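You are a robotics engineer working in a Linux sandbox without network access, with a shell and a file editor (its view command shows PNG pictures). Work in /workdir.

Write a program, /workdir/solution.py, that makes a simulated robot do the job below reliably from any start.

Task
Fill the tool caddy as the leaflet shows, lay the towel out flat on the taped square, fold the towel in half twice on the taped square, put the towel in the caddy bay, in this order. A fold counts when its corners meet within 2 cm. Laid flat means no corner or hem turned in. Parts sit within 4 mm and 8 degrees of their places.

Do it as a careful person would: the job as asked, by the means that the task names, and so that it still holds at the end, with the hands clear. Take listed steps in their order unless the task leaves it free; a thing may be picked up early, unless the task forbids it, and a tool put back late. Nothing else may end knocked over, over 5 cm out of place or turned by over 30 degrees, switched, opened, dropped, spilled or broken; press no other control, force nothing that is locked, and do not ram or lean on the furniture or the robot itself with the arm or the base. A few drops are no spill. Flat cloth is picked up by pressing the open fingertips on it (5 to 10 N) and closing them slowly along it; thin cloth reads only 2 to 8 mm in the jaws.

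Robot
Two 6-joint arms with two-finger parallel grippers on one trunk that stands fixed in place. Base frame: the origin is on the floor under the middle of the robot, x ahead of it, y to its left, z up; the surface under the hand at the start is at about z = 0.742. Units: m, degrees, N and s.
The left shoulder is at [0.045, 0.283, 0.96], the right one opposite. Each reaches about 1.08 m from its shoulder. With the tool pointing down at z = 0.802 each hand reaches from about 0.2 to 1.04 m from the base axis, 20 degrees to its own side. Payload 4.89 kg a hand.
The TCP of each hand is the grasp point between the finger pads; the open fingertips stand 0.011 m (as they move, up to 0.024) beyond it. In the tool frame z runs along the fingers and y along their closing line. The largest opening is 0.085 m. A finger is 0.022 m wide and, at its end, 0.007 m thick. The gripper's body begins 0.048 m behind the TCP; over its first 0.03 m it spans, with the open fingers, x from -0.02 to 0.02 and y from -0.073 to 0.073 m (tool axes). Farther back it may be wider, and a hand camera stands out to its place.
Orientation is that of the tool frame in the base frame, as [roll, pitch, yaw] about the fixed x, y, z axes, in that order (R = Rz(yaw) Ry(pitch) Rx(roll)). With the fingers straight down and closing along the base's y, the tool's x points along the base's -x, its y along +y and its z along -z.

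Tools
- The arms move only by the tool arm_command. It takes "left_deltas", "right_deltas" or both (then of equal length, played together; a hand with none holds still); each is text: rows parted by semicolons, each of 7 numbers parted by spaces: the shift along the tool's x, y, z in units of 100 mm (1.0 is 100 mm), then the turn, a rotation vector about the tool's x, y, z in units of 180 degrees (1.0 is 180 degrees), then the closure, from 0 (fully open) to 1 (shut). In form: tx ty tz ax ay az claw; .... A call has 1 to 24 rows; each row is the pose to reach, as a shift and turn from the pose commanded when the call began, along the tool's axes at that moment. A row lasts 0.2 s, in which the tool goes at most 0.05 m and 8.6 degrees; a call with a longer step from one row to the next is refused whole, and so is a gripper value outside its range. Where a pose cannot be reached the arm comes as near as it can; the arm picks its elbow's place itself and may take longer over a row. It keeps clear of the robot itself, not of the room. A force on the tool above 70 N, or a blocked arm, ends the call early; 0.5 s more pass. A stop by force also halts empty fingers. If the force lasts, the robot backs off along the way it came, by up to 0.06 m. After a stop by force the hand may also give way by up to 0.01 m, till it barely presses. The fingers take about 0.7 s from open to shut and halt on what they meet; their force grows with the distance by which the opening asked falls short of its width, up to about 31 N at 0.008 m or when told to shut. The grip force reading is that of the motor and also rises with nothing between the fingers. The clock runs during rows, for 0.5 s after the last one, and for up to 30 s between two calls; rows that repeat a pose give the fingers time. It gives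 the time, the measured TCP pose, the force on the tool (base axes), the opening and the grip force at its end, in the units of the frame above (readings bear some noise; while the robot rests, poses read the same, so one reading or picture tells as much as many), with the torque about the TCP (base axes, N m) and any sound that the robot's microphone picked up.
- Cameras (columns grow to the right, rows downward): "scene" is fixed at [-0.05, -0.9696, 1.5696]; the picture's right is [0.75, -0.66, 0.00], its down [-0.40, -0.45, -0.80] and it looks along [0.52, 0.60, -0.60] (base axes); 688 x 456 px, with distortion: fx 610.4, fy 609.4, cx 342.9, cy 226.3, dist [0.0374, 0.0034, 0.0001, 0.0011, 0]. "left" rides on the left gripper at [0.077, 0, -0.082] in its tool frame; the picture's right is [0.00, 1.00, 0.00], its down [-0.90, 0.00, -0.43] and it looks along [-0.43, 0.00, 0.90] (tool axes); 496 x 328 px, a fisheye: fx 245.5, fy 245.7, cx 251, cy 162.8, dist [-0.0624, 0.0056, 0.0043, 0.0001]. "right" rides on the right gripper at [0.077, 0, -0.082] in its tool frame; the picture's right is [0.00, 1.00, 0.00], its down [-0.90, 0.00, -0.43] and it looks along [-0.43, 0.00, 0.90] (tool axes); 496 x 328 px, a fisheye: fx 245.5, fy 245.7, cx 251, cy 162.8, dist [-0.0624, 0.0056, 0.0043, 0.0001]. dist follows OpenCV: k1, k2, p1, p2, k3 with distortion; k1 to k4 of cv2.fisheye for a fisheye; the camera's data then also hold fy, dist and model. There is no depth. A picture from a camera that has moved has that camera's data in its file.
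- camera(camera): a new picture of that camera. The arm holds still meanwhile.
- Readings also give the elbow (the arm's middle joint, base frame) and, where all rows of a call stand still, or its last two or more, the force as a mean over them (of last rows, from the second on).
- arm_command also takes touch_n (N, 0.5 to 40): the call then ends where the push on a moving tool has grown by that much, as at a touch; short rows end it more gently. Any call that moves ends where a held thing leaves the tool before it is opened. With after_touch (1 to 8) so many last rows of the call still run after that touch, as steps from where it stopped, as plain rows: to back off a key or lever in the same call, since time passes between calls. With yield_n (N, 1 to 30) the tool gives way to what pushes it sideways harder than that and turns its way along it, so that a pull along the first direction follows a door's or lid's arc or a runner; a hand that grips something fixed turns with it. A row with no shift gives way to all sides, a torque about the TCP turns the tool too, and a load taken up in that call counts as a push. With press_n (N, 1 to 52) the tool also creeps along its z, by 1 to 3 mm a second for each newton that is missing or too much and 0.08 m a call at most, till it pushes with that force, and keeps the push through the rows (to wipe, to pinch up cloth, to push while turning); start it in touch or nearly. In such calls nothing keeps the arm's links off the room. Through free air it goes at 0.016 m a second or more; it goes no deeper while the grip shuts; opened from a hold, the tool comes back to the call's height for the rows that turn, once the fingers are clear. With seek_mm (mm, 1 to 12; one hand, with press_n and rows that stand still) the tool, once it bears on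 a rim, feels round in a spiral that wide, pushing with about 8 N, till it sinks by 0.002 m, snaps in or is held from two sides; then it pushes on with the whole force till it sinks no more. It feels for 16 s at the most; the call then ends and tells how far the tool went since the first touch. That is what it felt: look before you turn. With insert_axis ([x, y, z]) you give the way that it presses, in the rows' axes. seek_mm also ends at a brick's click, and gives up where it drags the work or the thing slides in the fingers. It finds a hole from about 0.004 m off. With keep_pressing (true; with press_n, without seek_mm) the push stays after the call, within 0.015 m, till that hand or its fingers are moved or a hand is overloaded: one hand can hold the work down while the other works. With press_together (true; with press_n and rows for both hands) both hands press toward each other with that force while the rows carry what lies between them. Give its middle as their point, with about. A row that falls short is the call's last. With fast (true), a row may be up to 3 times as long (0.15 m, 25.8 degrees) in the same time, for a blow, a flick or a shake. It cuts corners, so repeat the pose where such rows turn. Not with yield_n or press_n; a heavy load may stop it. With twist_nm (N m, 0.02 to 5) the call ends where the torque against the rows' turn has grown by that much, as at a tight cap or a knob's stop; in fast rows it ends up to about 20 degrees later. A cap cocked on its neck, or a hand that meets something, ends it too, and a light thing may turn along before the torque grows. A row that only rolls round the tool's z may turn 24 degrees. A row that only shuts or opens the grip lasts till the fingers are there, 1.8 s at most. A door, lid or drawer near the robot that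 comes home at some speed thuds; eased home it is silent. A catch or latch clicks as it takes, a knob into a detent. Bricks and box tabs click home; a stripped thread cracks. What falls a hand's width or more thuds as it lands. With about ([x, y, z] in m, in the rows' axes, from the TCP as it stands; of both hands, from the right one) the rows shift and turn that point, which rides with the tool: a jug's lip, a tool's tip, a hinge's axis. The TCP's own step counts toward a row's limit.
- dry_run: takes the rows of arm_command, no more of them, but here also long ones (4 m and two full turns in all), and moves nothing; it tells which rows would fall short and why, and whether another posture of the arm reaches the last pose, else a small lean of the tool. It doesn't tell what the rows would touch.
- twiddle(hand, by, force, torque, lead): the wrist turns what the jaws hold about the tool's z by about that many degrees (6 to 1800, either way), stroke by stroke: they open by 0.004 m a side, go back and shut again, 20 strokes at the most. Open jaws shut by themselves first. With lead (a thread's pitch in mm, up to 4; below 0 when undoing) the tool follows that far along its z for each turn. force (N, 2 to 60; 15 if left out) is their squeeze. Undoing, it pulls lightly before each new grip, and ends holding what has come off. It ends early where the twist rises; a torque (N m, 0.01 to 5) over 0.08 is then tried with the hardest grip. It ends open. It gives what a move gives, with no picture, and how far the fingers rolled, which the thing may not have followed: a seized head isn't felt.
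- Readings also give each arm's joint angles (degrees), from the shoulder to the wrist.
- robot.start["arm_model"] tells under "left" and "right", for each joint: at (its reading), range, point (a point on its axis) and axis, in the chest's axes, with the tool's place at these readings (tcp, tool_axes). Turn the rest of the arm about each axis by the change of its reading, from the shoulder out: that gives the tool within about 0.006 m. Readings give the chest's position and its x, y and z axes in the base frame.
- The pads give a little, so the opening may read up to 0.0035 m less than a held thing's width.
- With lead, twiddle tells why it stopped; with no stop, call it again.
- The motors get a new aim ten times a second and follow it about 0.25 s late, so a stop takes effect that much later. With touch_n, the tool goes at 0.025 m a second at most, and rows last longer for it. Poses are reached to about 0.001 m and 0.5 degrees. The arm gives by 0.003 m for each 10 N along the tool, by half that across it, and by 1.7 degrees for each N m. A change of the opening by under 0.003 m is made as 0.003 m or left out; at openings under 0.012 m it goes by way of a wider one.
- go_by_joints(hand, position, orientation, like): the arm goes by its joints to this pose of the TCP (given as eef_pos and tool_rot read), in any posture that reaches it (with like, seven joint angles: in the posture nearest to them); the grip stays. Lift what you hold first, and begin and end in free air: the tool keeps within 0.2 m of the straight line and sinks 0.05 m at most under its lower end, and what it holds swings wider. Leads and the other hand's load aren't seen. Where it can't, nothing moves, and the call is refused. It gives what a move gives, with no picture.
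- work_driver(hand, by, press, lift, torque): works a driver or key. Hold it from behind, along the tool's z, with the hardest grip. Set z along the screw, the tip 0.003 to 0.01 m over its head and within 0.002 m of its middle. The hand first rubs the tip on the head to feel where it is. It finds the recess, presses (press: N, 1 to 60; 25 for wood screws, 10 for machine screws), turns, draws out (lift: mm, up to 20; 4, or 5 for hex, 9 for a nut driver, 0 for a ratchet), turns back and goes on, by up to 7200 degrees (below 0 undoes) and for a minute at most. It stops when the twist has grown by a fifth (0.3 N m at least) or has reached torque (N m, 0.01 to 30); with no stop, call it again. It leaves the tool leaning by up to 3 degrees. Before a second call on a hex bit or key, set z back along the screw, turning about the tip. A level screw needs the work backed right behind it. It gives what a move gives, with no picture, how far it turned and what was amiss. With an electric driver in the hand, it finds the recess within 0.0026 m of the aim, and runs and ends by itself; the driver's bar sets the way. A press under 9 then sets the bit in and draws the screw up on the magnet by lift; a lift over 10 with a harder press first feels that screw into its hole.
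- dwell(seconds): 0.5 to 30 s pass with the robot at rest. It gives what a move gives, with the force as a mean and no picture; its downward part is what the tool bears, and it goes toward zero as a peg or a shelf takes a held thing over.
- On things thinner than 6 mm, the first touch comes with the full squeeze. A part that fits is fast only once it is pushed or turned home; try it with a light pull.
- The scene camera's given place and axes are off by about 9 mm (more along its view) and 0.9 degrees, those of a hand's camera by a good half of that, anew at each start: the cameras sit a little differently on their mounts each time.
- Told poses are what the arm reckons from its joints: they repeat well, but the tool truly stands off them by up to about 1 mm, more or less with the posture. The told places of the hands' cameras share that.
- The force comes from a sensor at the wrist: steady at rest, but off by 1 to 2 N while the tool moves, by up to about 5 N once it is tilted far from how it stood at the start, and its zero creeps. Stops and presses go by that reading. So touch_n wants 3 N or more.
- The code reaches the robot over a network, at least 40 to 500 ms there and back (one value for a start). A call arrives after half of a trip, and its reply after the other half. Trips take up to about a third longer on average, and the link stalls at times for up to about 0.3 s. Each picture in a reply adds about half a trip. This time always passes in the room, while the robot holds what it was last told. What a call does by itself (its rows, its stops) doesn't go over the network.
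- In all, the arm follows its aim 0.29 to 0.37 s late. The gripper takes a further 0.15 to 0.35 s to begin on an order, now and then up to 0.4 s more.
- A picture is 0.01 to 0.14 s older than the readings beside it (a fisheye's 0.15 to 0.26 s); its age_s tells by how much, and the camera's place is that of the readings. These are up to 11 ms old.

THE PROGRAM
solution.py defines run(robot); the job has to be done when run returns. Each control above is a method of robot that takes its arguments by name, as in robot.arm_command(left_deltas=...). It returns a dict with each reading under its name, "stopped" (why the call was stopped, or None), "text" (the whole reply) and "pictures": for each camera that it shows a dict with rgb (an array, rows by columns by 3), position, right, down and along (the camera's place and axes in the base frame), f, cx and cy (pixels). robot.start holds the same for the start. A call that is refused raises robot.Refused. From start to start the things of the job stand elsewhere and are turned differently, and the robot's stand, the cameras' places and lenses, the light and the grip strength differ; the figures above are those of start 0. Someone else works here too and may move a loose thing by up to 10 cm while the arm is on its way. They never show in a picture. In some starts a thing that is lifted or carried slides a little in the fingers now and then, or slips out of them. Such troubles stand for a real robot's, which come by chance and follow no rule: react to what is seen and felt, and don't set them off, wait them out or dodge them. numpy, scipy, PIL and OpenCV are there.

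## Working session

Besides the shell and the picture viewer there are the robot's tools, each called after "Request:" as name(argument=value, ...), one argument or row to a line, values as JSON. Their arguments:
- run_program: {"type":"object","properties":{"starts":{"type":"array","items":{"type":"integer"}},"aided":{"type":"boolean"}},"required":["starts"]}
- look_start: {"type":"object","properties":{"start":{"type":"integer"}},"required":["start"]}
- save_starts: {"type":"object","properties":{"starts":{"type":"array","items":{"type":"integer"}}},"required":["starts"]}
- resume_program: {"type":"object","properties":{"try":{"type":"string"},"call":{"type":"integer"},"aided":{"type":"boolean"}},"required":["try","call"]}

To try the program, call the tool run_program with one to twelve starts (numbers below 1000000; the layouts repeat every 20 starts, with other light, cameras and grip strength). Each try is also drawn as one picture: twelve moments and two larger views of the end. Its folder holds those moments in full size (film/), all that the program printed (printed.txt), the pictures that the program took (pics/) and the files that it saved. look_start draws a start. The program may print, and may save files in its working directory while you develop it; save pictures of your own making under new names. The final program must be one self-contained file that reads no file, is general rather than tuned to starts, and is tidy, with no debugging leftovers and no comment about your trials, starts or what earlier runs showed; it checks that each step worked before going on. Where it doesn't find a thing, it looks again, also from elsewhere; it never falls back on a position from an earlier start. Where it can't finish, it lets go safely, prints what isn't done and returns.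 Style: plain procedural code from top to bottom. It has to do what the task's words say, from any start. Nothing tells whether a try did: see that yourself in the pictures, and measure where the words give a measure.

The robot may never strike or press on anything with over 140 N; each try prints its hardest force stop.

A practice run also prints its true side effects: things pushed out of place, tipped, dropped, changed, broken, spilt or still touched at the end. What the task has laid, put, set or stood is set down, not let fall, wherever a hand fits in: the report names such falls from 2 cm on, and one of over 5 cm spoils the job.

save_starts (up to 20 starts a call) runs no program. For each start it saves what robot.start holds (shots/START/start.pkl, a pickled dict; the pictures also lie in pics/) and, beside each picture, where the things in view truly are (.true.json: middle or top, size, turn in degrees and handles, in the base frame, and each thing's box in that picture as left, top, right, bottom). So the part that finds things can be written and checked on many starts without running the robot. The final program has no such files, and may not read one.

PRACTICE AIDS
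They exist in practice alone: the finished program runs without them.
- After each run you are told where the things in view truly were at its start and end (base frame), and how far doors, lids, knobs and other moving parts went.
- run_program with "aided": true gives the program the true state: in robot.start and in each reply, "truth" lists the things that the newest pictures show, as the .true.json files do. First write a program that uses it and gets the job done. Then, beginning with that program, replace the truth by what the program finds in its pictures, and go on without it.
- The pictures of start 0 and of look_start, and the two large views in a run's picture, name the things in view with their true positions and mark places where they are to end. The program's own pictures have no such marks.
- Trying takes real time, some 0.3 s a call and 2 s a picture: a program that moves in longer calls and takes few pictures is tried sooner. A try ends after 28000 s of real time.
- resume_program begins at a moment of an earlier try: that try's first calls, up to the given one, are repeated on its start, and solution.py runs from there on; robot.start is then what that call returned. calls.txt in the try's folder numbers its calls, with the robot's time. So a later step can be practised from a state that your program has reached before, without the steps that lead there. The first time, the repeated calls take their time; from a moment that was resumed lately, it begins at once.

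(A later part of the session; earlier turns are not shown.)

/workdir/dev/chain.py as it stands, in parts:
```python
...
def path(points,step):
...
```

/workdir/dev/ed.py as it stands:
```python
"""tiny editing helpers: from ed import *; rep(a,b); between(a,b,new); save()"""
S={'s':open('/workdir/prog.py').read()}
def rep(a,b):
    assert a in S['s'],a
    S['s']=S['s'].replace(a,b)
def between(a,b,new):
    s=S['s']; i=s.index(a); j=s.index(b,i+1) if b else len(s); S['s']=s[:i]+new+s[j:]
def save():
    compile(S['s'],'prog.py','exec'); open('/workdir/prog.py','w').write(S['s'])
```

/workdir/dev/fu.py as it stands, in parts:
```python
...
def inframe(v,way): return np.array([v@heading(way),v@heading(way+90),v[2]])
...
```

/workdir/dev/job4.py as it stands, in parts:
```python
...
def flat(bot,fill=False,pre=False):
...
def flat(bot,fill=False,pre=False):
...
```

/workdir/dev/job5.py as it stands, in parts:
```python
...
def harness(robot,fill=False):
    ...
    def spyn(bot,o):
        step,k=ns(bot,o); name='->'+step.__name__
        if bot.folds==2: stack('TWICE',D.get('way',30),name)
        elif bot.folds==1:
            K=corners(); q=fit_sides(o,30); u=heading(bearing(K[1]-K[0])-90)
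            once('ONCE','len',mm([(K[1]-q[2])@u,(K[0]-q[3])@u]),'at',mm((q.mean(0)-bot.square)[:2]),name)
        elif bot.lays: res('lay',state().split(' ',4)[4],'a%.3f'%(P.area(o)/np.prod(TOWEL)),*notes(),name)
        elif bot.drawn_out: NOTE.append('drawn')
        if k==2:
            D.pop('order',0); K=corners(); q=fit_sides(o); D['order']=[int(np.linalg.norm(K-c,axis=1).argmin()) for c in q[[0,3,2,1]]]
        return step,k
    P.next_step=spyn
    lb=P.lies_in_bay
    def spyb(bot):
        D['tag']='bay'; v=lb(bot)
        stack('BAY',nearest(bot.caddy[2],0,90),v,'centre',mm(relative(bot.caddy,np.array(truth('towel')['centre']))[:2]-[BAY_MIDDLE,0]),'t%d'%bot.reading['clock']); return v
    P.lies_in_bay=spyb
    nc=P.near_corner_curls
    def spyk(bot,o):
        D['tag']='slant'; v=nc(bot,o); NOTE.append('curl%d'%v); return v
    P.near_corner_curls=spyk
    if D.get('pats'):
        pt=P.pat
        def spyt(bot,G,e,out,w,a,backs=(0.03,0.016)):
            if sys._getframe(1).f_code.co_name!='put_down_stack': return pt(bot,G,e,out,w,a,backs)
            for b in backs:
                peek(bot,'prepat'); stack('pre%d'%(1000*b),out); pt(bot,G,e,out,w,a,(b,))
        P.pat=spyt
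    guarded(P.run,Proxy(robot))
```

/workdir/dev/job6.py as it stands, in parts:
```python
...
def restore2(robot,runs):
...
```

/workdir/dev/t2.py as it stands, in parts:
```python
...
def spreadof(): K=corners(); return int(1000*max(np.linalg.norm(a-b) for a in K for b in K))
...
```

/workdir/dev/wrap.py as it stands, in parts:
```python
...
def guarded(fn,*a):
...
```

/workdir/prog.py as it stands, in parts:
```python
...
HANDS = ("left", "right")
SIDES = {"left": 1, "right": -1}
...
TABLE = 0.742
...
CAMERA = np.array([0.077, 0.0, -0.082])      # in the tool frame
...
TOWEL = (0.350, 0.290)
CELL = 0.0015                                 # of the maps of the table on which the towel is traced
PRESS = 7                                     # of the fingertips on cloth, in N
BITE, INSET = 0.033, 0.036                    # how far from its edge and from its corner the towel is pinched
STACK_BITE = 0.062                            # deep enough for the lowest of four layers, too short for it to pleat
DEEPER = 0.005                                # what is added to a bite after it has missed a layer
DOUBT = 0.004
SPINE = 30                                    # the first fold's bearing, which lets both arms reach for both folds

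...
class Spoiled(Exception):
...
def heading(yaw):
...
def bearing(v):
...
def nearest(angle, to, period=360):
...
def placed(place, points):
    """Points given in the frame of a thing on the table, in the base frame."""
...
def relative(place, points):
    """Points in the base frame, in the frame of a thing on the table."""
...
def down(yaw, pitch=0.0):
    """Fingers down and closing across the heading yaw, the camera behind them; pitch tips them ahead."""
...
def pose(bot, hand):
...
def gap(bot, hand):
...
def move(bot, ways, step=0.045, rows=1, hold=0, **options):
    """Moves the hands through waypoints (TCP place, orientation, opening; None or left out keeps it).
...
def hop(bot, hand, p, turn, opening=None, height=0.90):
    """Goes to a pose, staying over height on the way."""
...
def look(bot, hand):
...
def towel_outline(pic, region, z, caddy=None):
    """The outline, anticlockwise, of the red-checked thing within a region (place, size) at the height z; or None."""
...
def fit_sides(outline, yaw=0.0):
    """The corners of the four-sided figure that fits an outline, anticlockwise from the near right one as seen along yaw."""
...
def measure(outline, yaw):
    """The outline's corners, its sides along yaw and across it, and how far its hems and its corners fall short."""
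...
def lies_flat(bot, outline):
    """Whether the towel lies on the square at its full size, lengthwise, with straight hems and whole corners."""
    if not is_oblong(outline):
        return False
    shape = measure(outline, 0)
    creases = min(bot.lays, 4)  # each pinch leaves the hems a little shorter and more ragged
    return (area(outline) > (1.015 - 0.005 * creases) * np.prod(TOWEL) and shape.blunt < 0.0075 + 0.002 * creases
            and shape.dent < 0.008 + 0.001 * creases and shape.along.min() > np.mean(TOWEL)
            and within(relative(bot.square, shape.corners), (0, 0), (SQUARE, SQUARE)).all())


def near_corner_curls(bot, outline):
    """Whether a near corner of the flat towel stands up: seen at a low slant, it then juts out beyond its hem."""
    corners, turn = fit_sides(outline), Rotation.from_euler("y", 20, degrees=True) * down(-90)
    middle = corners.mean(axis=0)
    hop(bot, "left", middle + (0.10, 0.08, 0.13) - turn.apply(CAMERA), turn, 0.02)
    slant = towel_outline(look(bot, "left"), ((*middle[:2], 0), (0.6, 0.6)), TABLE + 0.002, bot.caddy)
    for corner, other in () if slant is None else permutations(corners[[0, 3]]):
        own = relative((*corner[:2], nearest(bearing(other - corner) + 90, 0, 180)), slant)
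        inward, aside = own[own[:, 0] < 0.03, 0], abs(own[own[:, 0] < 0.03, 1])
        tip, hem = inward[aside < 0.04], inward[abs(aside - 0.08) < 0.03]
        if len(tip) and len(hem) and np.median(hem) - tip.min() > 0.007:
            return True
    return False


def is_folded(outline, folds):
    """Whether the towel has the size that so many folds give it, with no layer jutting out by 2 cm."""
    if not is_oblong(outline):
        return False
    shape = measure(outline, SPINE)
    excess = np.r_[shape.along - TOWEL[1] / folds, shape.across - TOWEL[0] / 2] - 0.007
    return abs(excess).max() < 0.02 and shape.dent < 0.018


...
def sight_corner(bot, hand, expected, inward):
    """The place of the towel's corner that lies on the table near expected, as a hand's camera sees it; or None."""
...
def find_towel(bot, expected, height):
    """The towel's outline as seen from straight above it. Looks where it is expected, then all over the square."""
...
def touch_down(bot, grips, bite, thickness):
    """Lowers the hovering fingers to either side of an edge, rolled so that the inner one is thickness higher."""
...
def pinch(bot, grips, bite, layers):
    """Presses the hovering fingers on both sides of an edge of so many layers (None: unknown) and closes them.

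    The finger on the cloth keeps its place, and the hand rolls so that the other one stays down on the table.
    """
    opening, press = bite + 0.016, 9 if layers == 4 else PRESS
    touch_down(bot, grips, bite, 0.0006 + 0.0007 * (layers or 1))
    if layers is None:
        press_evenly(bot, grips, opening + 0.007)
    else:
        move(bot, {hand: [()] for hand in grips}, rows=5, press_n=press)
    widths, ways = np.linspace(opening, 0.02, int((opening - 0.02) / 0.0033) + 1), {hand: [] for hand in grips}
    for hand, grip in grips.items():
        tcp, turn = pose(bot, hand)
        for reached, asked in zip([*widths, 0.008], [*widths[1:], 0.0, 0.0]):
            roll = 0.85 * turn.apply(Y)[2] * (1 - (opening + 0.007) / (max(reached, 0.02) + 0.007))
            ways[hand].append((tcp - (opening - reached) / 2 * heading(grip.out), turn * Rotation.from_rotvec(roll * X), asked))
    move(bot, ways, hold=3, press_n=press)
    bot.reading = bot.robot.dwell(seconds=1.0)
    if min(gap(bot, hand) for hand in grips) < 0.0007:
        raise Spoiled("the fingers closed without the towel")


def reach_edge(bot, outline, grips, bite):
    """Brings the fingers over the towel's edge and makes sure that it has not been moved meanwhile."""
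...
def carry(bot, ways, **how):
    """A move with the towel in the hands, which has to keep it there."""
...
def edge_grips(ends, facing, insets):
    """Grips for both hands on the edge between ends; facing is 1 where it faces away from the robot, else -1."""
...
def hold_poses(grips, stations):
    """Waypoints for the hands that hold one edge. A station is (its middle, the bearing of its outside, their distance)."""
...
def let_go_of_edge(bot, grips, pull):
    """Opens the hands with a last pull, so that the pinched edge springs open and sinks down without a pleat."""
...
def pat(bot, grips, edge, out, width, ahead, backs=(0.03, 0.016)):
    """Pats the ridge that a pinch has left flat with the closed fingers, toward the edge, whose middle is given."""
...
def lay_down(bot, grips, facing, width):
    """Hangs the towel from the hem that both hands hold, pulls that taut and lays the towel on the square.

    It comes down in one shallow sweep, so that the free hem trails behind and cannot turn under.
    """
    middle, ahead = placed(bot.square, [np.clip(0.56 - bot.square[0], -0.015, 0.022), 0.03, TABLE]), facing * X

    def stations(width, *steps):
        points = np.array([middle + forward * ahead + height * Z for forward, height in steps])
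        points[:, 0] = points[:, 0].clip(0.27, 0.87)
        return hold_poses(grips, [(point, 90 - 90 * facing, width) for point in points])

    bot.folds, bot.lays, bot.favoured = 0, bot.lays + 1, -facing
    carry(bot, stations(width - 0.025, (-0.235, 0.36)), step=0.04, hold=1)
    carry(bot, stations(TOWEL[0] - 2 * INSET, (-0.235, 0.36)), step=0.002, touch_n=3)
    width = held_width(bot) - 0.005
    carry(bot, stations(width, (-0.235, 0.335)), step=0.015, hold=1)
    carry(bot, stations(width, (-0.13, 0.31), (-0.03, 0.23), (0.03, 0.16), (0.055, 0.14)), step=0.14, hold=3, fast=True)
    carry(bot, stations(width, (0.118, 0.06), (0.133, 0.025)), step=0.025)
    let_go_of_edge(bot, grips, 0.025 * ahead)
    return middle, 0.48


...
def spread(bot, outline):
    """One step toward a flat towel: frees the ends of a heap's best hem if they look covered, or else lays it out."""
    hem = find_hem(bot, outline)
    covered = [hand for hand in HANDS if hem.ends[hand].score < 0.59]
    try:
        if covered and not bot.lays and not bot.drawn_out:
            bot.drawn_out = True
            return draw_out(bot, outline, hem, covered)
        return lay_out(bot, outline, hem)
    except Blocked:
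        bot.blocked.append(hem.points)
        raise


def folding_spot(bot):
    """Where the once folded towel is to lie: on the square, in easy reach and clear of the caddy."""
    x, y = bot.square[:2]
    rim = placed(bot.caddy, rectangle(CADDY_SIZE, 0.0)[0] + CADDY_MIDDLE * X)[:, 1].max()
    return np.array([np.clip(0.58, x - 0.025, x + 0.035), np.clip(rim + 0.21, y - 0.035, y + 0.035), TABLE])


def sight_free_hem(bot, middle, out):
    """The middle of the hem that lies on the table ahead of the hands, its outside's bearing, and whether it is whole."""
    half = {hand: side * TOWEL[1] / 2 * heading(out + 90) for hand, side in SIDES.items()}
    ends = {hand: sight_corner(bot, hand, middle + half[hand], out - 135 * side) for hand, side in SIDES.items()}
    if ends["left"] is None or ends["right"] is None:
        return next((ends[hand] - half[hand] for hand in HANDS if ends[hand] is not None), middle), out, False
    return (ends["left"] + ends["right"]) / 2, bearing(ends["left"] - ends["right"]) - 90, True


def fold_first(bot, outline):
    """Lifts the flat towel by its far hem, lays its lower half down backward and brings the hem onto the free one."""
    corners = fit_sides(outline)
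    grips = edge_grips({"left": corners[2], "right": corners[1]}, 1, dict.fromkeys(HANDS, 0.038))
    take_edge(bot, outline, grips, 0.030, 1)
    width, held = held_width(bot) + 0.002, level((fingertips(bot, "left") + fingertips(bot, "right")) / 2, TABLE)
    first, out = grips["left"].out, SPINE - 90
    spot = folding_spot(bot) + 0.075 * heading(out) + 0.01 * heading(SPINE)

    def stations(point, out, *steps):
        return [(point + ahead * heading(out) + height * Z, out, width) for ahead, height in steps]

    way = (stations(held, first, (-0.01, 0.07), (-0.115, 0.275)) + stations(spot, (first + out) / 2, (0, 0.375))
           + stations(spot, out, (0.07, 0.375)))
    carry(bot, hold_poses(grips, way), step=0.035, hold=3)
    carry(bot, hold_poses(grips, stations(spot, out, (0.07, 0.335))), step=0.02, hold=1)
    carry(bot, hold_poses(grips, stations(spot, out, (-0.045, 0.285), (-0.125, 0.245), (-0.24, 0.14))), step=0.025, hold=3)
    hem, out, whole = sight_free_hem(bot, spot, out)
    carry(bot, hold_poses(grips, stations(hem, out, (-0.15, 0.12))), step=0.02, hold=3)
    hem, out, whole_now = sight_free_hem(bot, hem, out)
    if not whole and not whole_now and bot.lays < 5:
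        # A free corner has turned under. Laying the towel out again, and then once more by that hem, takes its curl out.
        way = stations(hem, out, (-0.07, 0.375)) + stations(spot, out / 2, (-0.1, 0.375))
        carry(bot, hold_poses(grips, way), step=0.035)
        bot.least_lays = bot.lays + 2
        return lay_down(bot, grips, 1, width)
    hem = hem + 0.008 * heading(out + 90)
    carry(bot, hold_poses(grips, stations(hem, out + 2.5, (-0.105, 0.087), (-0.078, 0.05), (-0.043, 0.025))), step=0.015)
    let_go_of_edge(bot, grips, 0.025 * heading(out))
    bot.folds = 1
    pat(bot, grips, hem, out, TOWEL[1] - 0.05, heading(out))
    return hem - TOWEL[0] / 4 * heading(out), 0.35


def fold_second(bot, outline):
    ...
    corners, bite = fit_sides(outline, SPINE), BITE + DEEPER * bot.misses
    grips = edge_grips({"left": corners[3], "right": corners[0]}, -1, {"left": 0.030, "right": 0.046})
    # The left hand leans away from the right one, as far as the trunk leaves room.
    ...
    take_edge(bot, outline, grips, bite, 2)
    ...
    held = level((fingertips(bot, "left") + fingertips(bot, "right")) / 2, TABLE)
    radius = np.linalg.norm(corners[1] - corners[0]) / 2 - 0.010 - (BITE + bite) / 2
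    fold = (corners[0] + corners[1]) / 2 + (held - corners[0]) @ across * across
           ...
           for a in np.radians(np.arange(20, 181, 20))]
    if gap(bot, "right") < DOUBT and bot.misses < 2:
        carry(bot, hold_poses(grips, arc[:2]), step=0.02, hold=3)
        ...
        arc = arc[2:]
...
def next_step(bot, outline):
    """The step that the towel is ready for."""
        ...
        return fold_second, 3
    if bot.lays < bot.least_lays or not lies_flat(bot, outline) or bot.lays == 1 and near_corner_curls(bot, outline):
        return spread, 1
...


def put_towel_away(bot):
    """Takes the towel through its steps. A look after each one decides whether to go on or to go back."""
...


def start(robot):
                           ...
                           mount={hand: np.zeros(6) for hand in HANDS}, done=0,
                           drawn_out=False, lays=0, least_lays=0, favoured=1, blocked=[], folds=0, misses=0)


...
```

```bash
cd /workdir/dev; cat > e1.py <<'EOF'
from ed import *
between('def near_corner_curls(','def is_folded(','''def curled_corners(bot, outline):
    """The hands on whose side the flat towel's near corner stands up: seen at a low slant, it juts out beyond its hem."""
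    corners, turn = fit_sides(outline), Rotation.from_euler("y", 20, degrees=True) * down(-90)
    middle, hands = corners.mean(axis=0), []
    hop(bot, "left", middle + (0.10, 0.08, 0.13) - turn.apply(CAMERA), turn, 0.02)
    slant = towel_outline(look(bot, "left"), ((*middle[:2], 0), (0.6, 0.6)), TABLE + 0.002, bot.caddy)
    for hand, (corner, other) in zip(HANDS, () if slant is None else permutations(corners[[3, 0]])):
        own = relative((*corner[:2], nearest(bearing(other - corner) + 90, 0, 180)), slant)
        inward, aside = own[own[:, 0] < 0.03, 0], abs(own[own[:, 0] < 0.03, 1])
        tip, hem = inward[aside < 0.04], inward[abs(aside - 0.08) < 0.03]
        if len(tip) and len(hem) and np.median(hem) - tip.min() > 0.007:
            hands.append(hand)
    return hands


''')
rep("creases = min(bot.lays, 4)  #","creases = min(bot.creases, 4)  #")
rep("bot.folds, bot.lays, bot.favoured = 0, bot.lays + 1, -facing","bot.folds, bot.creases, bot.favoured = 0, bot.creases + 1, -facing")
rep("not bot.lays and not bot.drawn_out","not bot.creases and not bot.drawn_out")
rep('''    """Presses the hovering fingers on both sides of an edge of so many layers (None: unknown) and closes them.

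    The finger on the cloth keeps its place, and the hand rolls so that the other one stays down on the table.
    """''','''    """Presses the hovering fingers down and closes them, the inner one standing so many layers higher (None: unknown).

    The inner finger keeps its place, and the hand rolls so that the outer one stays down.
    """''')
rep("touch_down(bot, grips, bite, 0.0006 + 0.0007 * (layers or 1))","touch_down(bot, grips, bite, THICKNESS[1 if layers is None else layers])")
rep("PRESS = 7   ","THICKNESS = {0: 0.0, 1: 0.0013, 2: 0.002, 4: 0.0034}  # of so many layers under a fingertip\nPRESS = 7   ")
rep('''def folding_spot(bot):''','''def uncurl(bot, outline):
    """Bends near corners that stand up back down: pinches up a ridge just behind each of them, and pats that flat."""
    corners, inset = fit_sides(outline), 0.02
    grips = edge_grips({"left": corners[3], "right": corners[0]}, -1, dict.fromkeys(HANDS, inset))
    out, grips = grips["left"].out, {hand: grips[hand] for hand in bot.curled}
    reach_edge(bot, outline, grips, 0.02)
    for grip in grips.values():
        grip.point = grip.point - 0.021 * heading(out)
    bot.curled, bot.creases = [], bot.creases + 1
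    pinch(bot, grips, 0.02, 0)
    move(bot, {hand: [(pose(bot, hand)[0] + 0.02 * Z,)] for hand in grips}, step=0.01, hold=1)
    let_go_of_edge(bot, grips, 0.022 * heading(out))
    pat(bot, grips, (corners[0] + corners[3]) / 2, out, TOWEL[1] - 2 * inset, heading(out), (0.02,))
    return corners.mean(axis=0), 0.48


def folding_spot(bot):''')
between('def sight_free_hem(','def fold_first(','''def sight_free_hem(bot, middle, out):
    """The middle of the hem that lies ahead of the hands, its outside's bearing, and the hands that saw no corner on it."""
    half = {hand: side * TOWEL[1] / 2 * heading(out + 90) for hand, side in SIDES.items()}
    ends = {hand: sight_corner(bot, hand, middle + half[hand], out - 135 * side) for hand, side in SIDES.items()}
    missed = [hand for hand in HANDS if ends[hand] is None]
    if missed:
        return next((ends[hand] - half[hand] for hand in HANDS if hand not in missed), middle), out, missed
    return (ends["left"] + ends["right"]) / 2, bearing(ends["left"] - ends["right"]) - 90, missed


''')
rep('''"""Lifts the flat towel by its far hem, lays its lower half down backward and brings the hem onto the free one."""''',
'''"""Lifts the flat towel by its far hem, lays its lower half down backward and brings the hem onto the free one.

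    If a free corner has tucked under, it lays the towel out again, to have that corner uncurled.
    """''')
rep("hem, out, whole = sight_free_hem","hem, out, missed = sight_free_hem")
between("    hem, out, whole_now = sight_free_hem","    carry(bot, hold_poses(grips, stations(hem, out + 2.5",'''    hem, out, missed_again = sight_free_hem(bot, hem, out)
    if bot.creases < 4 and set(missed) & set(missed_again):
        bot.curled = [hand for hand in missed if hand in missed_again]
        way = stations(hem, out, (-0.07, 0.375)) + stations(spot, out / 2, (-0.1, 0.375))
        carry(bot, hold_poses(grips, way), step=0.035)
        return lay_down(bot, grips, 1, width)
    hem = hem + 0.004 * heading(out + 90)
''')
between("    if bot.lays < bot.least_lays","def put_towel_away",'''    if not lies_flat(bot, outline):
        bot.curled = []
        return spread, 1
    if not bot.curled and bot.creases < 4:
        bot.curled = curled_corners(bot, outline)
    return (uncurl, 1) if bot.curled else (fold_first, 2)


''')
rep("drawn_out=False, lays=0, least_lays=0,","drawn_out=False, creases=0, curled=[],")
rep('/ 2 - 0.010 - (BITE + bite) / 2','/ 2 - 0.013 - (BITE + bite) / 2')
rep('STACK_BITE = 0.062','STACK_BITE = 0.060')
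rep("DOUBT = 0.004\n","")
rep('''    if gap(bot, "right") < DOUBT and bot.misses < 2:''','''    if bot.misses < 2:''')
save()
EOF
python3 e1.py; grep -n "lays\b" ../prog.py job*.py | cut -c1-140; sed -i 's/elif bot.lays:/elif bot.creases:/; s/nc=P.near_corner_curls/nc=P.curled_corners/; s/P.near_corner_curls=spyk/P.curled_corners=spyk/; s/NOTE.append(.curl%d.%v)/NOTE.append("curl%s"%"".join(h[0] for h in v))/' job5.py; grep -n "def lay_spies" -A16 job*.py | cut -c1-200; grep -n "def begin" -A8 *.py | cut -c1-200
```

```text
../prog.py:1:"""Fills the tool caddy, lays the towel flat, folds it twice and puts it in the caddy's bay."""
../prog.py:1149:    """Hangs the towel from the hem that both hands hold, pulls that taut and lays the towel on the square.
../prog.py:1172:    """Takes the towel by a hem and lays it out. A small bite takes only the top layer of a towel that is folded."""
../prog.py:1179:    """One step toward a flat towel: frees the ends of a heap's best hem if they look covered, or else lays it out."""
../prog.py:1226:    """Lifts the flat towel by its far hem, lays its lower half down backward and brings the hem onto the free one.
../prog.py:1228:    If a free corner has tucked under, it lays the towel out again, to have that corner uncurled.
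../prog.py:1302:    """Lifts the folded towel by its four hems and lays it into the bay. If one stays behind, it puts the others back."""
job5.py:40:        elif bot.lays: res('lay',state().split(' ',4)[4],'a%.3f'%(P.area(o)/np.prod(TOWEL)),*notes(),name)
job6.py:111:    mid=np.array(truth('towel')['centre']); D['tag']='look'; o=find_towel(bot,placed(bot.square,[0.022,0.03,TABLE]),0.48); bot.l
job6.py:124:    D['tag']='look'; o=find_towel(bot,placed(bot.square,[0.022,0.03,TABLE]),0.48); bot.lays=1; bot.tucked=True
job6.py:144:    D['tag']='look'; o=find_towel(bot,placed(bot.square,[0.022,0.03,TABLE]),0.48); bot.lays=1
job4.py:54:def lay_spies():
job4.py-55-    fh=P.find_hem
job4.py-56-    def spyh(*a):
job4.py-57-        h=fh(*a); K=corners(); NOTE.append('hem'+''.join(str(np.linalg.norm(K-c.tip,axis=1).argmin()) for c in h.ends.values())); return h
job4.py-58-    P.find_hem=spyh
job4.py-59-import t2 as _t2
job4.py-60-def corners(): return _t2.corners()[D.get('order',[0,1,2,3])]
job4.py-61-def flat(bot,fill=False,pre=False):
job4.py-62-    lay_spies(); spies(pre); prepare(bot,fill); o=P.lay_flat(bot)
job4.py-63-    K=corners(); q=fit_sides(o); D['order']=[int(np.linalg.norm(K-c,axis=1).argmin()) for c in q[[0,3,2,1]]]
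job4.py-64-    if D['order']!=[0,1,2,3]: res('order',D['order'])
job4.py-65-    return o
job4.py-66-def more_spies():
job4.py-67-    ll=P.layer_left_behind
job4.py-68-    def spyl(bot,g):
job4.py-69-        D['tag']='lifted'; v=ll(bot,g); NOTE.append('left%.2f z%d'%(v,1000*(corners()[1][2]-TABLE))); return v
job4.py-70-    P.layer_left_behind=spyl
lib0.py:15:def begin(robot):
lib0.py-16-    S['robot']=robot; S['r']=robot.start; S['truth']=robot.start.get('truth'); S['t0']=time.time()
lib0.py-17-    S['cmd']={h:meas(h) for h in HANDS}
lib0.py-18-    S['grip']={h:(0.0 if robot.start[h+'_finger_gap']>0.08 else 1.0 if robot.start[h+'_grasp_force']>5 else 1-robot.start[h+'_finger_gap']/0.085) for h in HANDS}
lib0.py-19-def meas(h):
lib0.py-20-    r=S['r']; return np.array(r[h+'_eef_pos']),Rot.from_euler('xyz',r[h+'_tool_rot'],degrees=True)
lib0.py-21-def claw(gap): return float(np.clip(1-gap/0.085,0,1))
lib0.py-22-def truth(name):
lib0.py-23-    for t in S['truth']:
--
wrap.py:52:def begin(robot):
wrap.py-53-    shutil.copy('/workdir/prog.py','prog_used.py')
wrap.py-54-    D['bot']=bot=P.start(Proxy(robot)); return bot
wrap.py-55-def truth(name): return D['truth'].get(name)
wrap.py-56-def guarded(fn,*a):
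wrap.py-57-    try: fn(*a); return True
wrap.py-58-    except Exception as e:
wrap.py-59-        log(traceback.format_exc()); res('FAILED',repr(e)[:200]); return False
wrap.py-60-def ticket(tag):
```

```bash
cd /workdir/dev; cat >> job6.py <<'EOF'
def loop_test(bot,view,stop):
    for _ in range(6):
        D['tag']=['look','once','twice'][bot.folds]; o=find_towel(bot,*view); D['tag']='slant'; step,k=P.next_step(bot,o); K=corners(); m=measure(o,0)
        print(step.__name__,bot.curled,'z',mm(K[:,2]-TABLE),'blunt %.1f dent %.1f'%(1000*m.blunt,1000*m.dent),mm(inframe(K[2]-K[1],-60)),mm(inframe(K[3]-K[0],-60)),'S',spreadof())
        if step.__name__==stop: return
        view=step(bot,o)
EOF
cat > ../solution.py <<'EOF'
import sys; sys.path.insert(0,'/workdir/dev')
from job6 import *
def go(robot):
    bot=restore2(robot,'071*'); bot.creases=1
    loop_test(bot,(placed(bot.square,[0.022,0.03,TABLE]),0.48),'fold_second')
def run(robot): guarded(go,robot)
EOF
```

```text
(no output)
```

Request:
resume_program(
  try="071_start502",
  call=61,
  aided=true,
)

```text
start 502: the program ran to its end; ended at 234 s after 70 calls; force stops 0; side effects: none; picture: runs/078_start502/film.png
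truly, at the start (base frame, m): tool caddy middle [0.447, -0.068, 0.756], turned -161.0 degrees; agate mortar middle [0.327, -0.325, 0.761], turned -90.0 degrees; brass sieve middle [0.4, -0.325, 0.76], turned -90.0 degrees; agate pestle middle [0.458, -0.325, 0.783], turned -90.0 degrees; powder brush middle [0.509, -0.325, 0.797], turned -90.0 degrees; micro spatula middle [0.56, -0.325, 0.802], turned -90.0 degrees; towel middle [0.4, 0.183, 0.759], its own corners [[0.331, 0.112, 0.743], [0.33, 0.197, 0.762], [0.423, 0.341, 0.743], [0.489, 0.111, 0.764]], 33% lying open; taped square top [0.5, 0.26, 0.742], turned -90.0 degrees; caddy bay top [0.435, -0.034, 0.746], turned -161.0 degrees; grinding kit leaflet middle [0.755, -0.2, 0.875], turned -98.0 degrees; white drying tray middle [0.44, -0.325, 0.754], turned -90.0 degrees
truly, at the end (base frame, m): tool caddy middle [0.447, -0.068, 0.756], turned -161.0 degrees; agate mortar middle [0.327, -0.325, 0.761], turned -90.0 degrees; brass sieve middle [0.4, -0.325, 0.76], turned -90.0 degrees; agate pestle middle [0.458, -0.325, 0.783], turned -90.0 degrees; powder brush middle [0.509, -0.325, 0.797], turned -90.0 degrees; micro spatula middle [0.56, -0.325, 0.802], turned -90.0 degrees; towel middle [0.536, 0.296, 0.744], its own corners [[0.453, 0.144, 0.743], [0.704, 0.296, 0.746], [0.705, 0.294, 0.747], [0.454, 0.151, 0.753]], 52% lying open; taped square top [0.5, 0.26, 0.742], turned -90.0 degrees; caddy bay top [0.435, -0.034, 0.746], turned -161.0 degrees; white drying tray middle [0.44, -0.325, 0.754], turned -90.0 degrees; grinding kit leaflet middle [0.755, -0.2, 0.875], turned -98.0 degrees
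uncurl ['left'] z [2,13,1,10] blunt 5.1 dent 5.9 [160,307,-12] [172,308,8] S 463
uncurl ['left'] z [2,1,1,10] blunt 5.8 dent 3.9 [164,313,0] [170,309,8] S 464
fold_first [] z [1,1,1,10] blunt 4.4 dent 3.8 [161,309,0] [167,311,9] S 464
fold_second [] z [1,4,5,11] blunt 4.1 dent 3.9 [2,0,1] [-6,4,10] S 293
```

```bash
cd /workdir/dev; cat > e1.py <<'EOF'
from ed import *
rep('''        bot.curled = []
        return spread, 1
    if not bot.curled and bot.creases < 4:
''','''        bot.curled = None
        return spread, 1
    if bot.curled is None:
''')
rep("creases=0, curled=[],","creases=0, curled=None,")
save()
EOF
python3 e1.py; cat > ../solution.py <<'EOF'
import sys; sys.path.insert(0,'/workdir/dev')
from job5 import *
def run(robot): harness(robot,fill=True)
EOF
python3 -m pyflakes ../prog.py
```

```text
python3.13: No module named pyflakes
```

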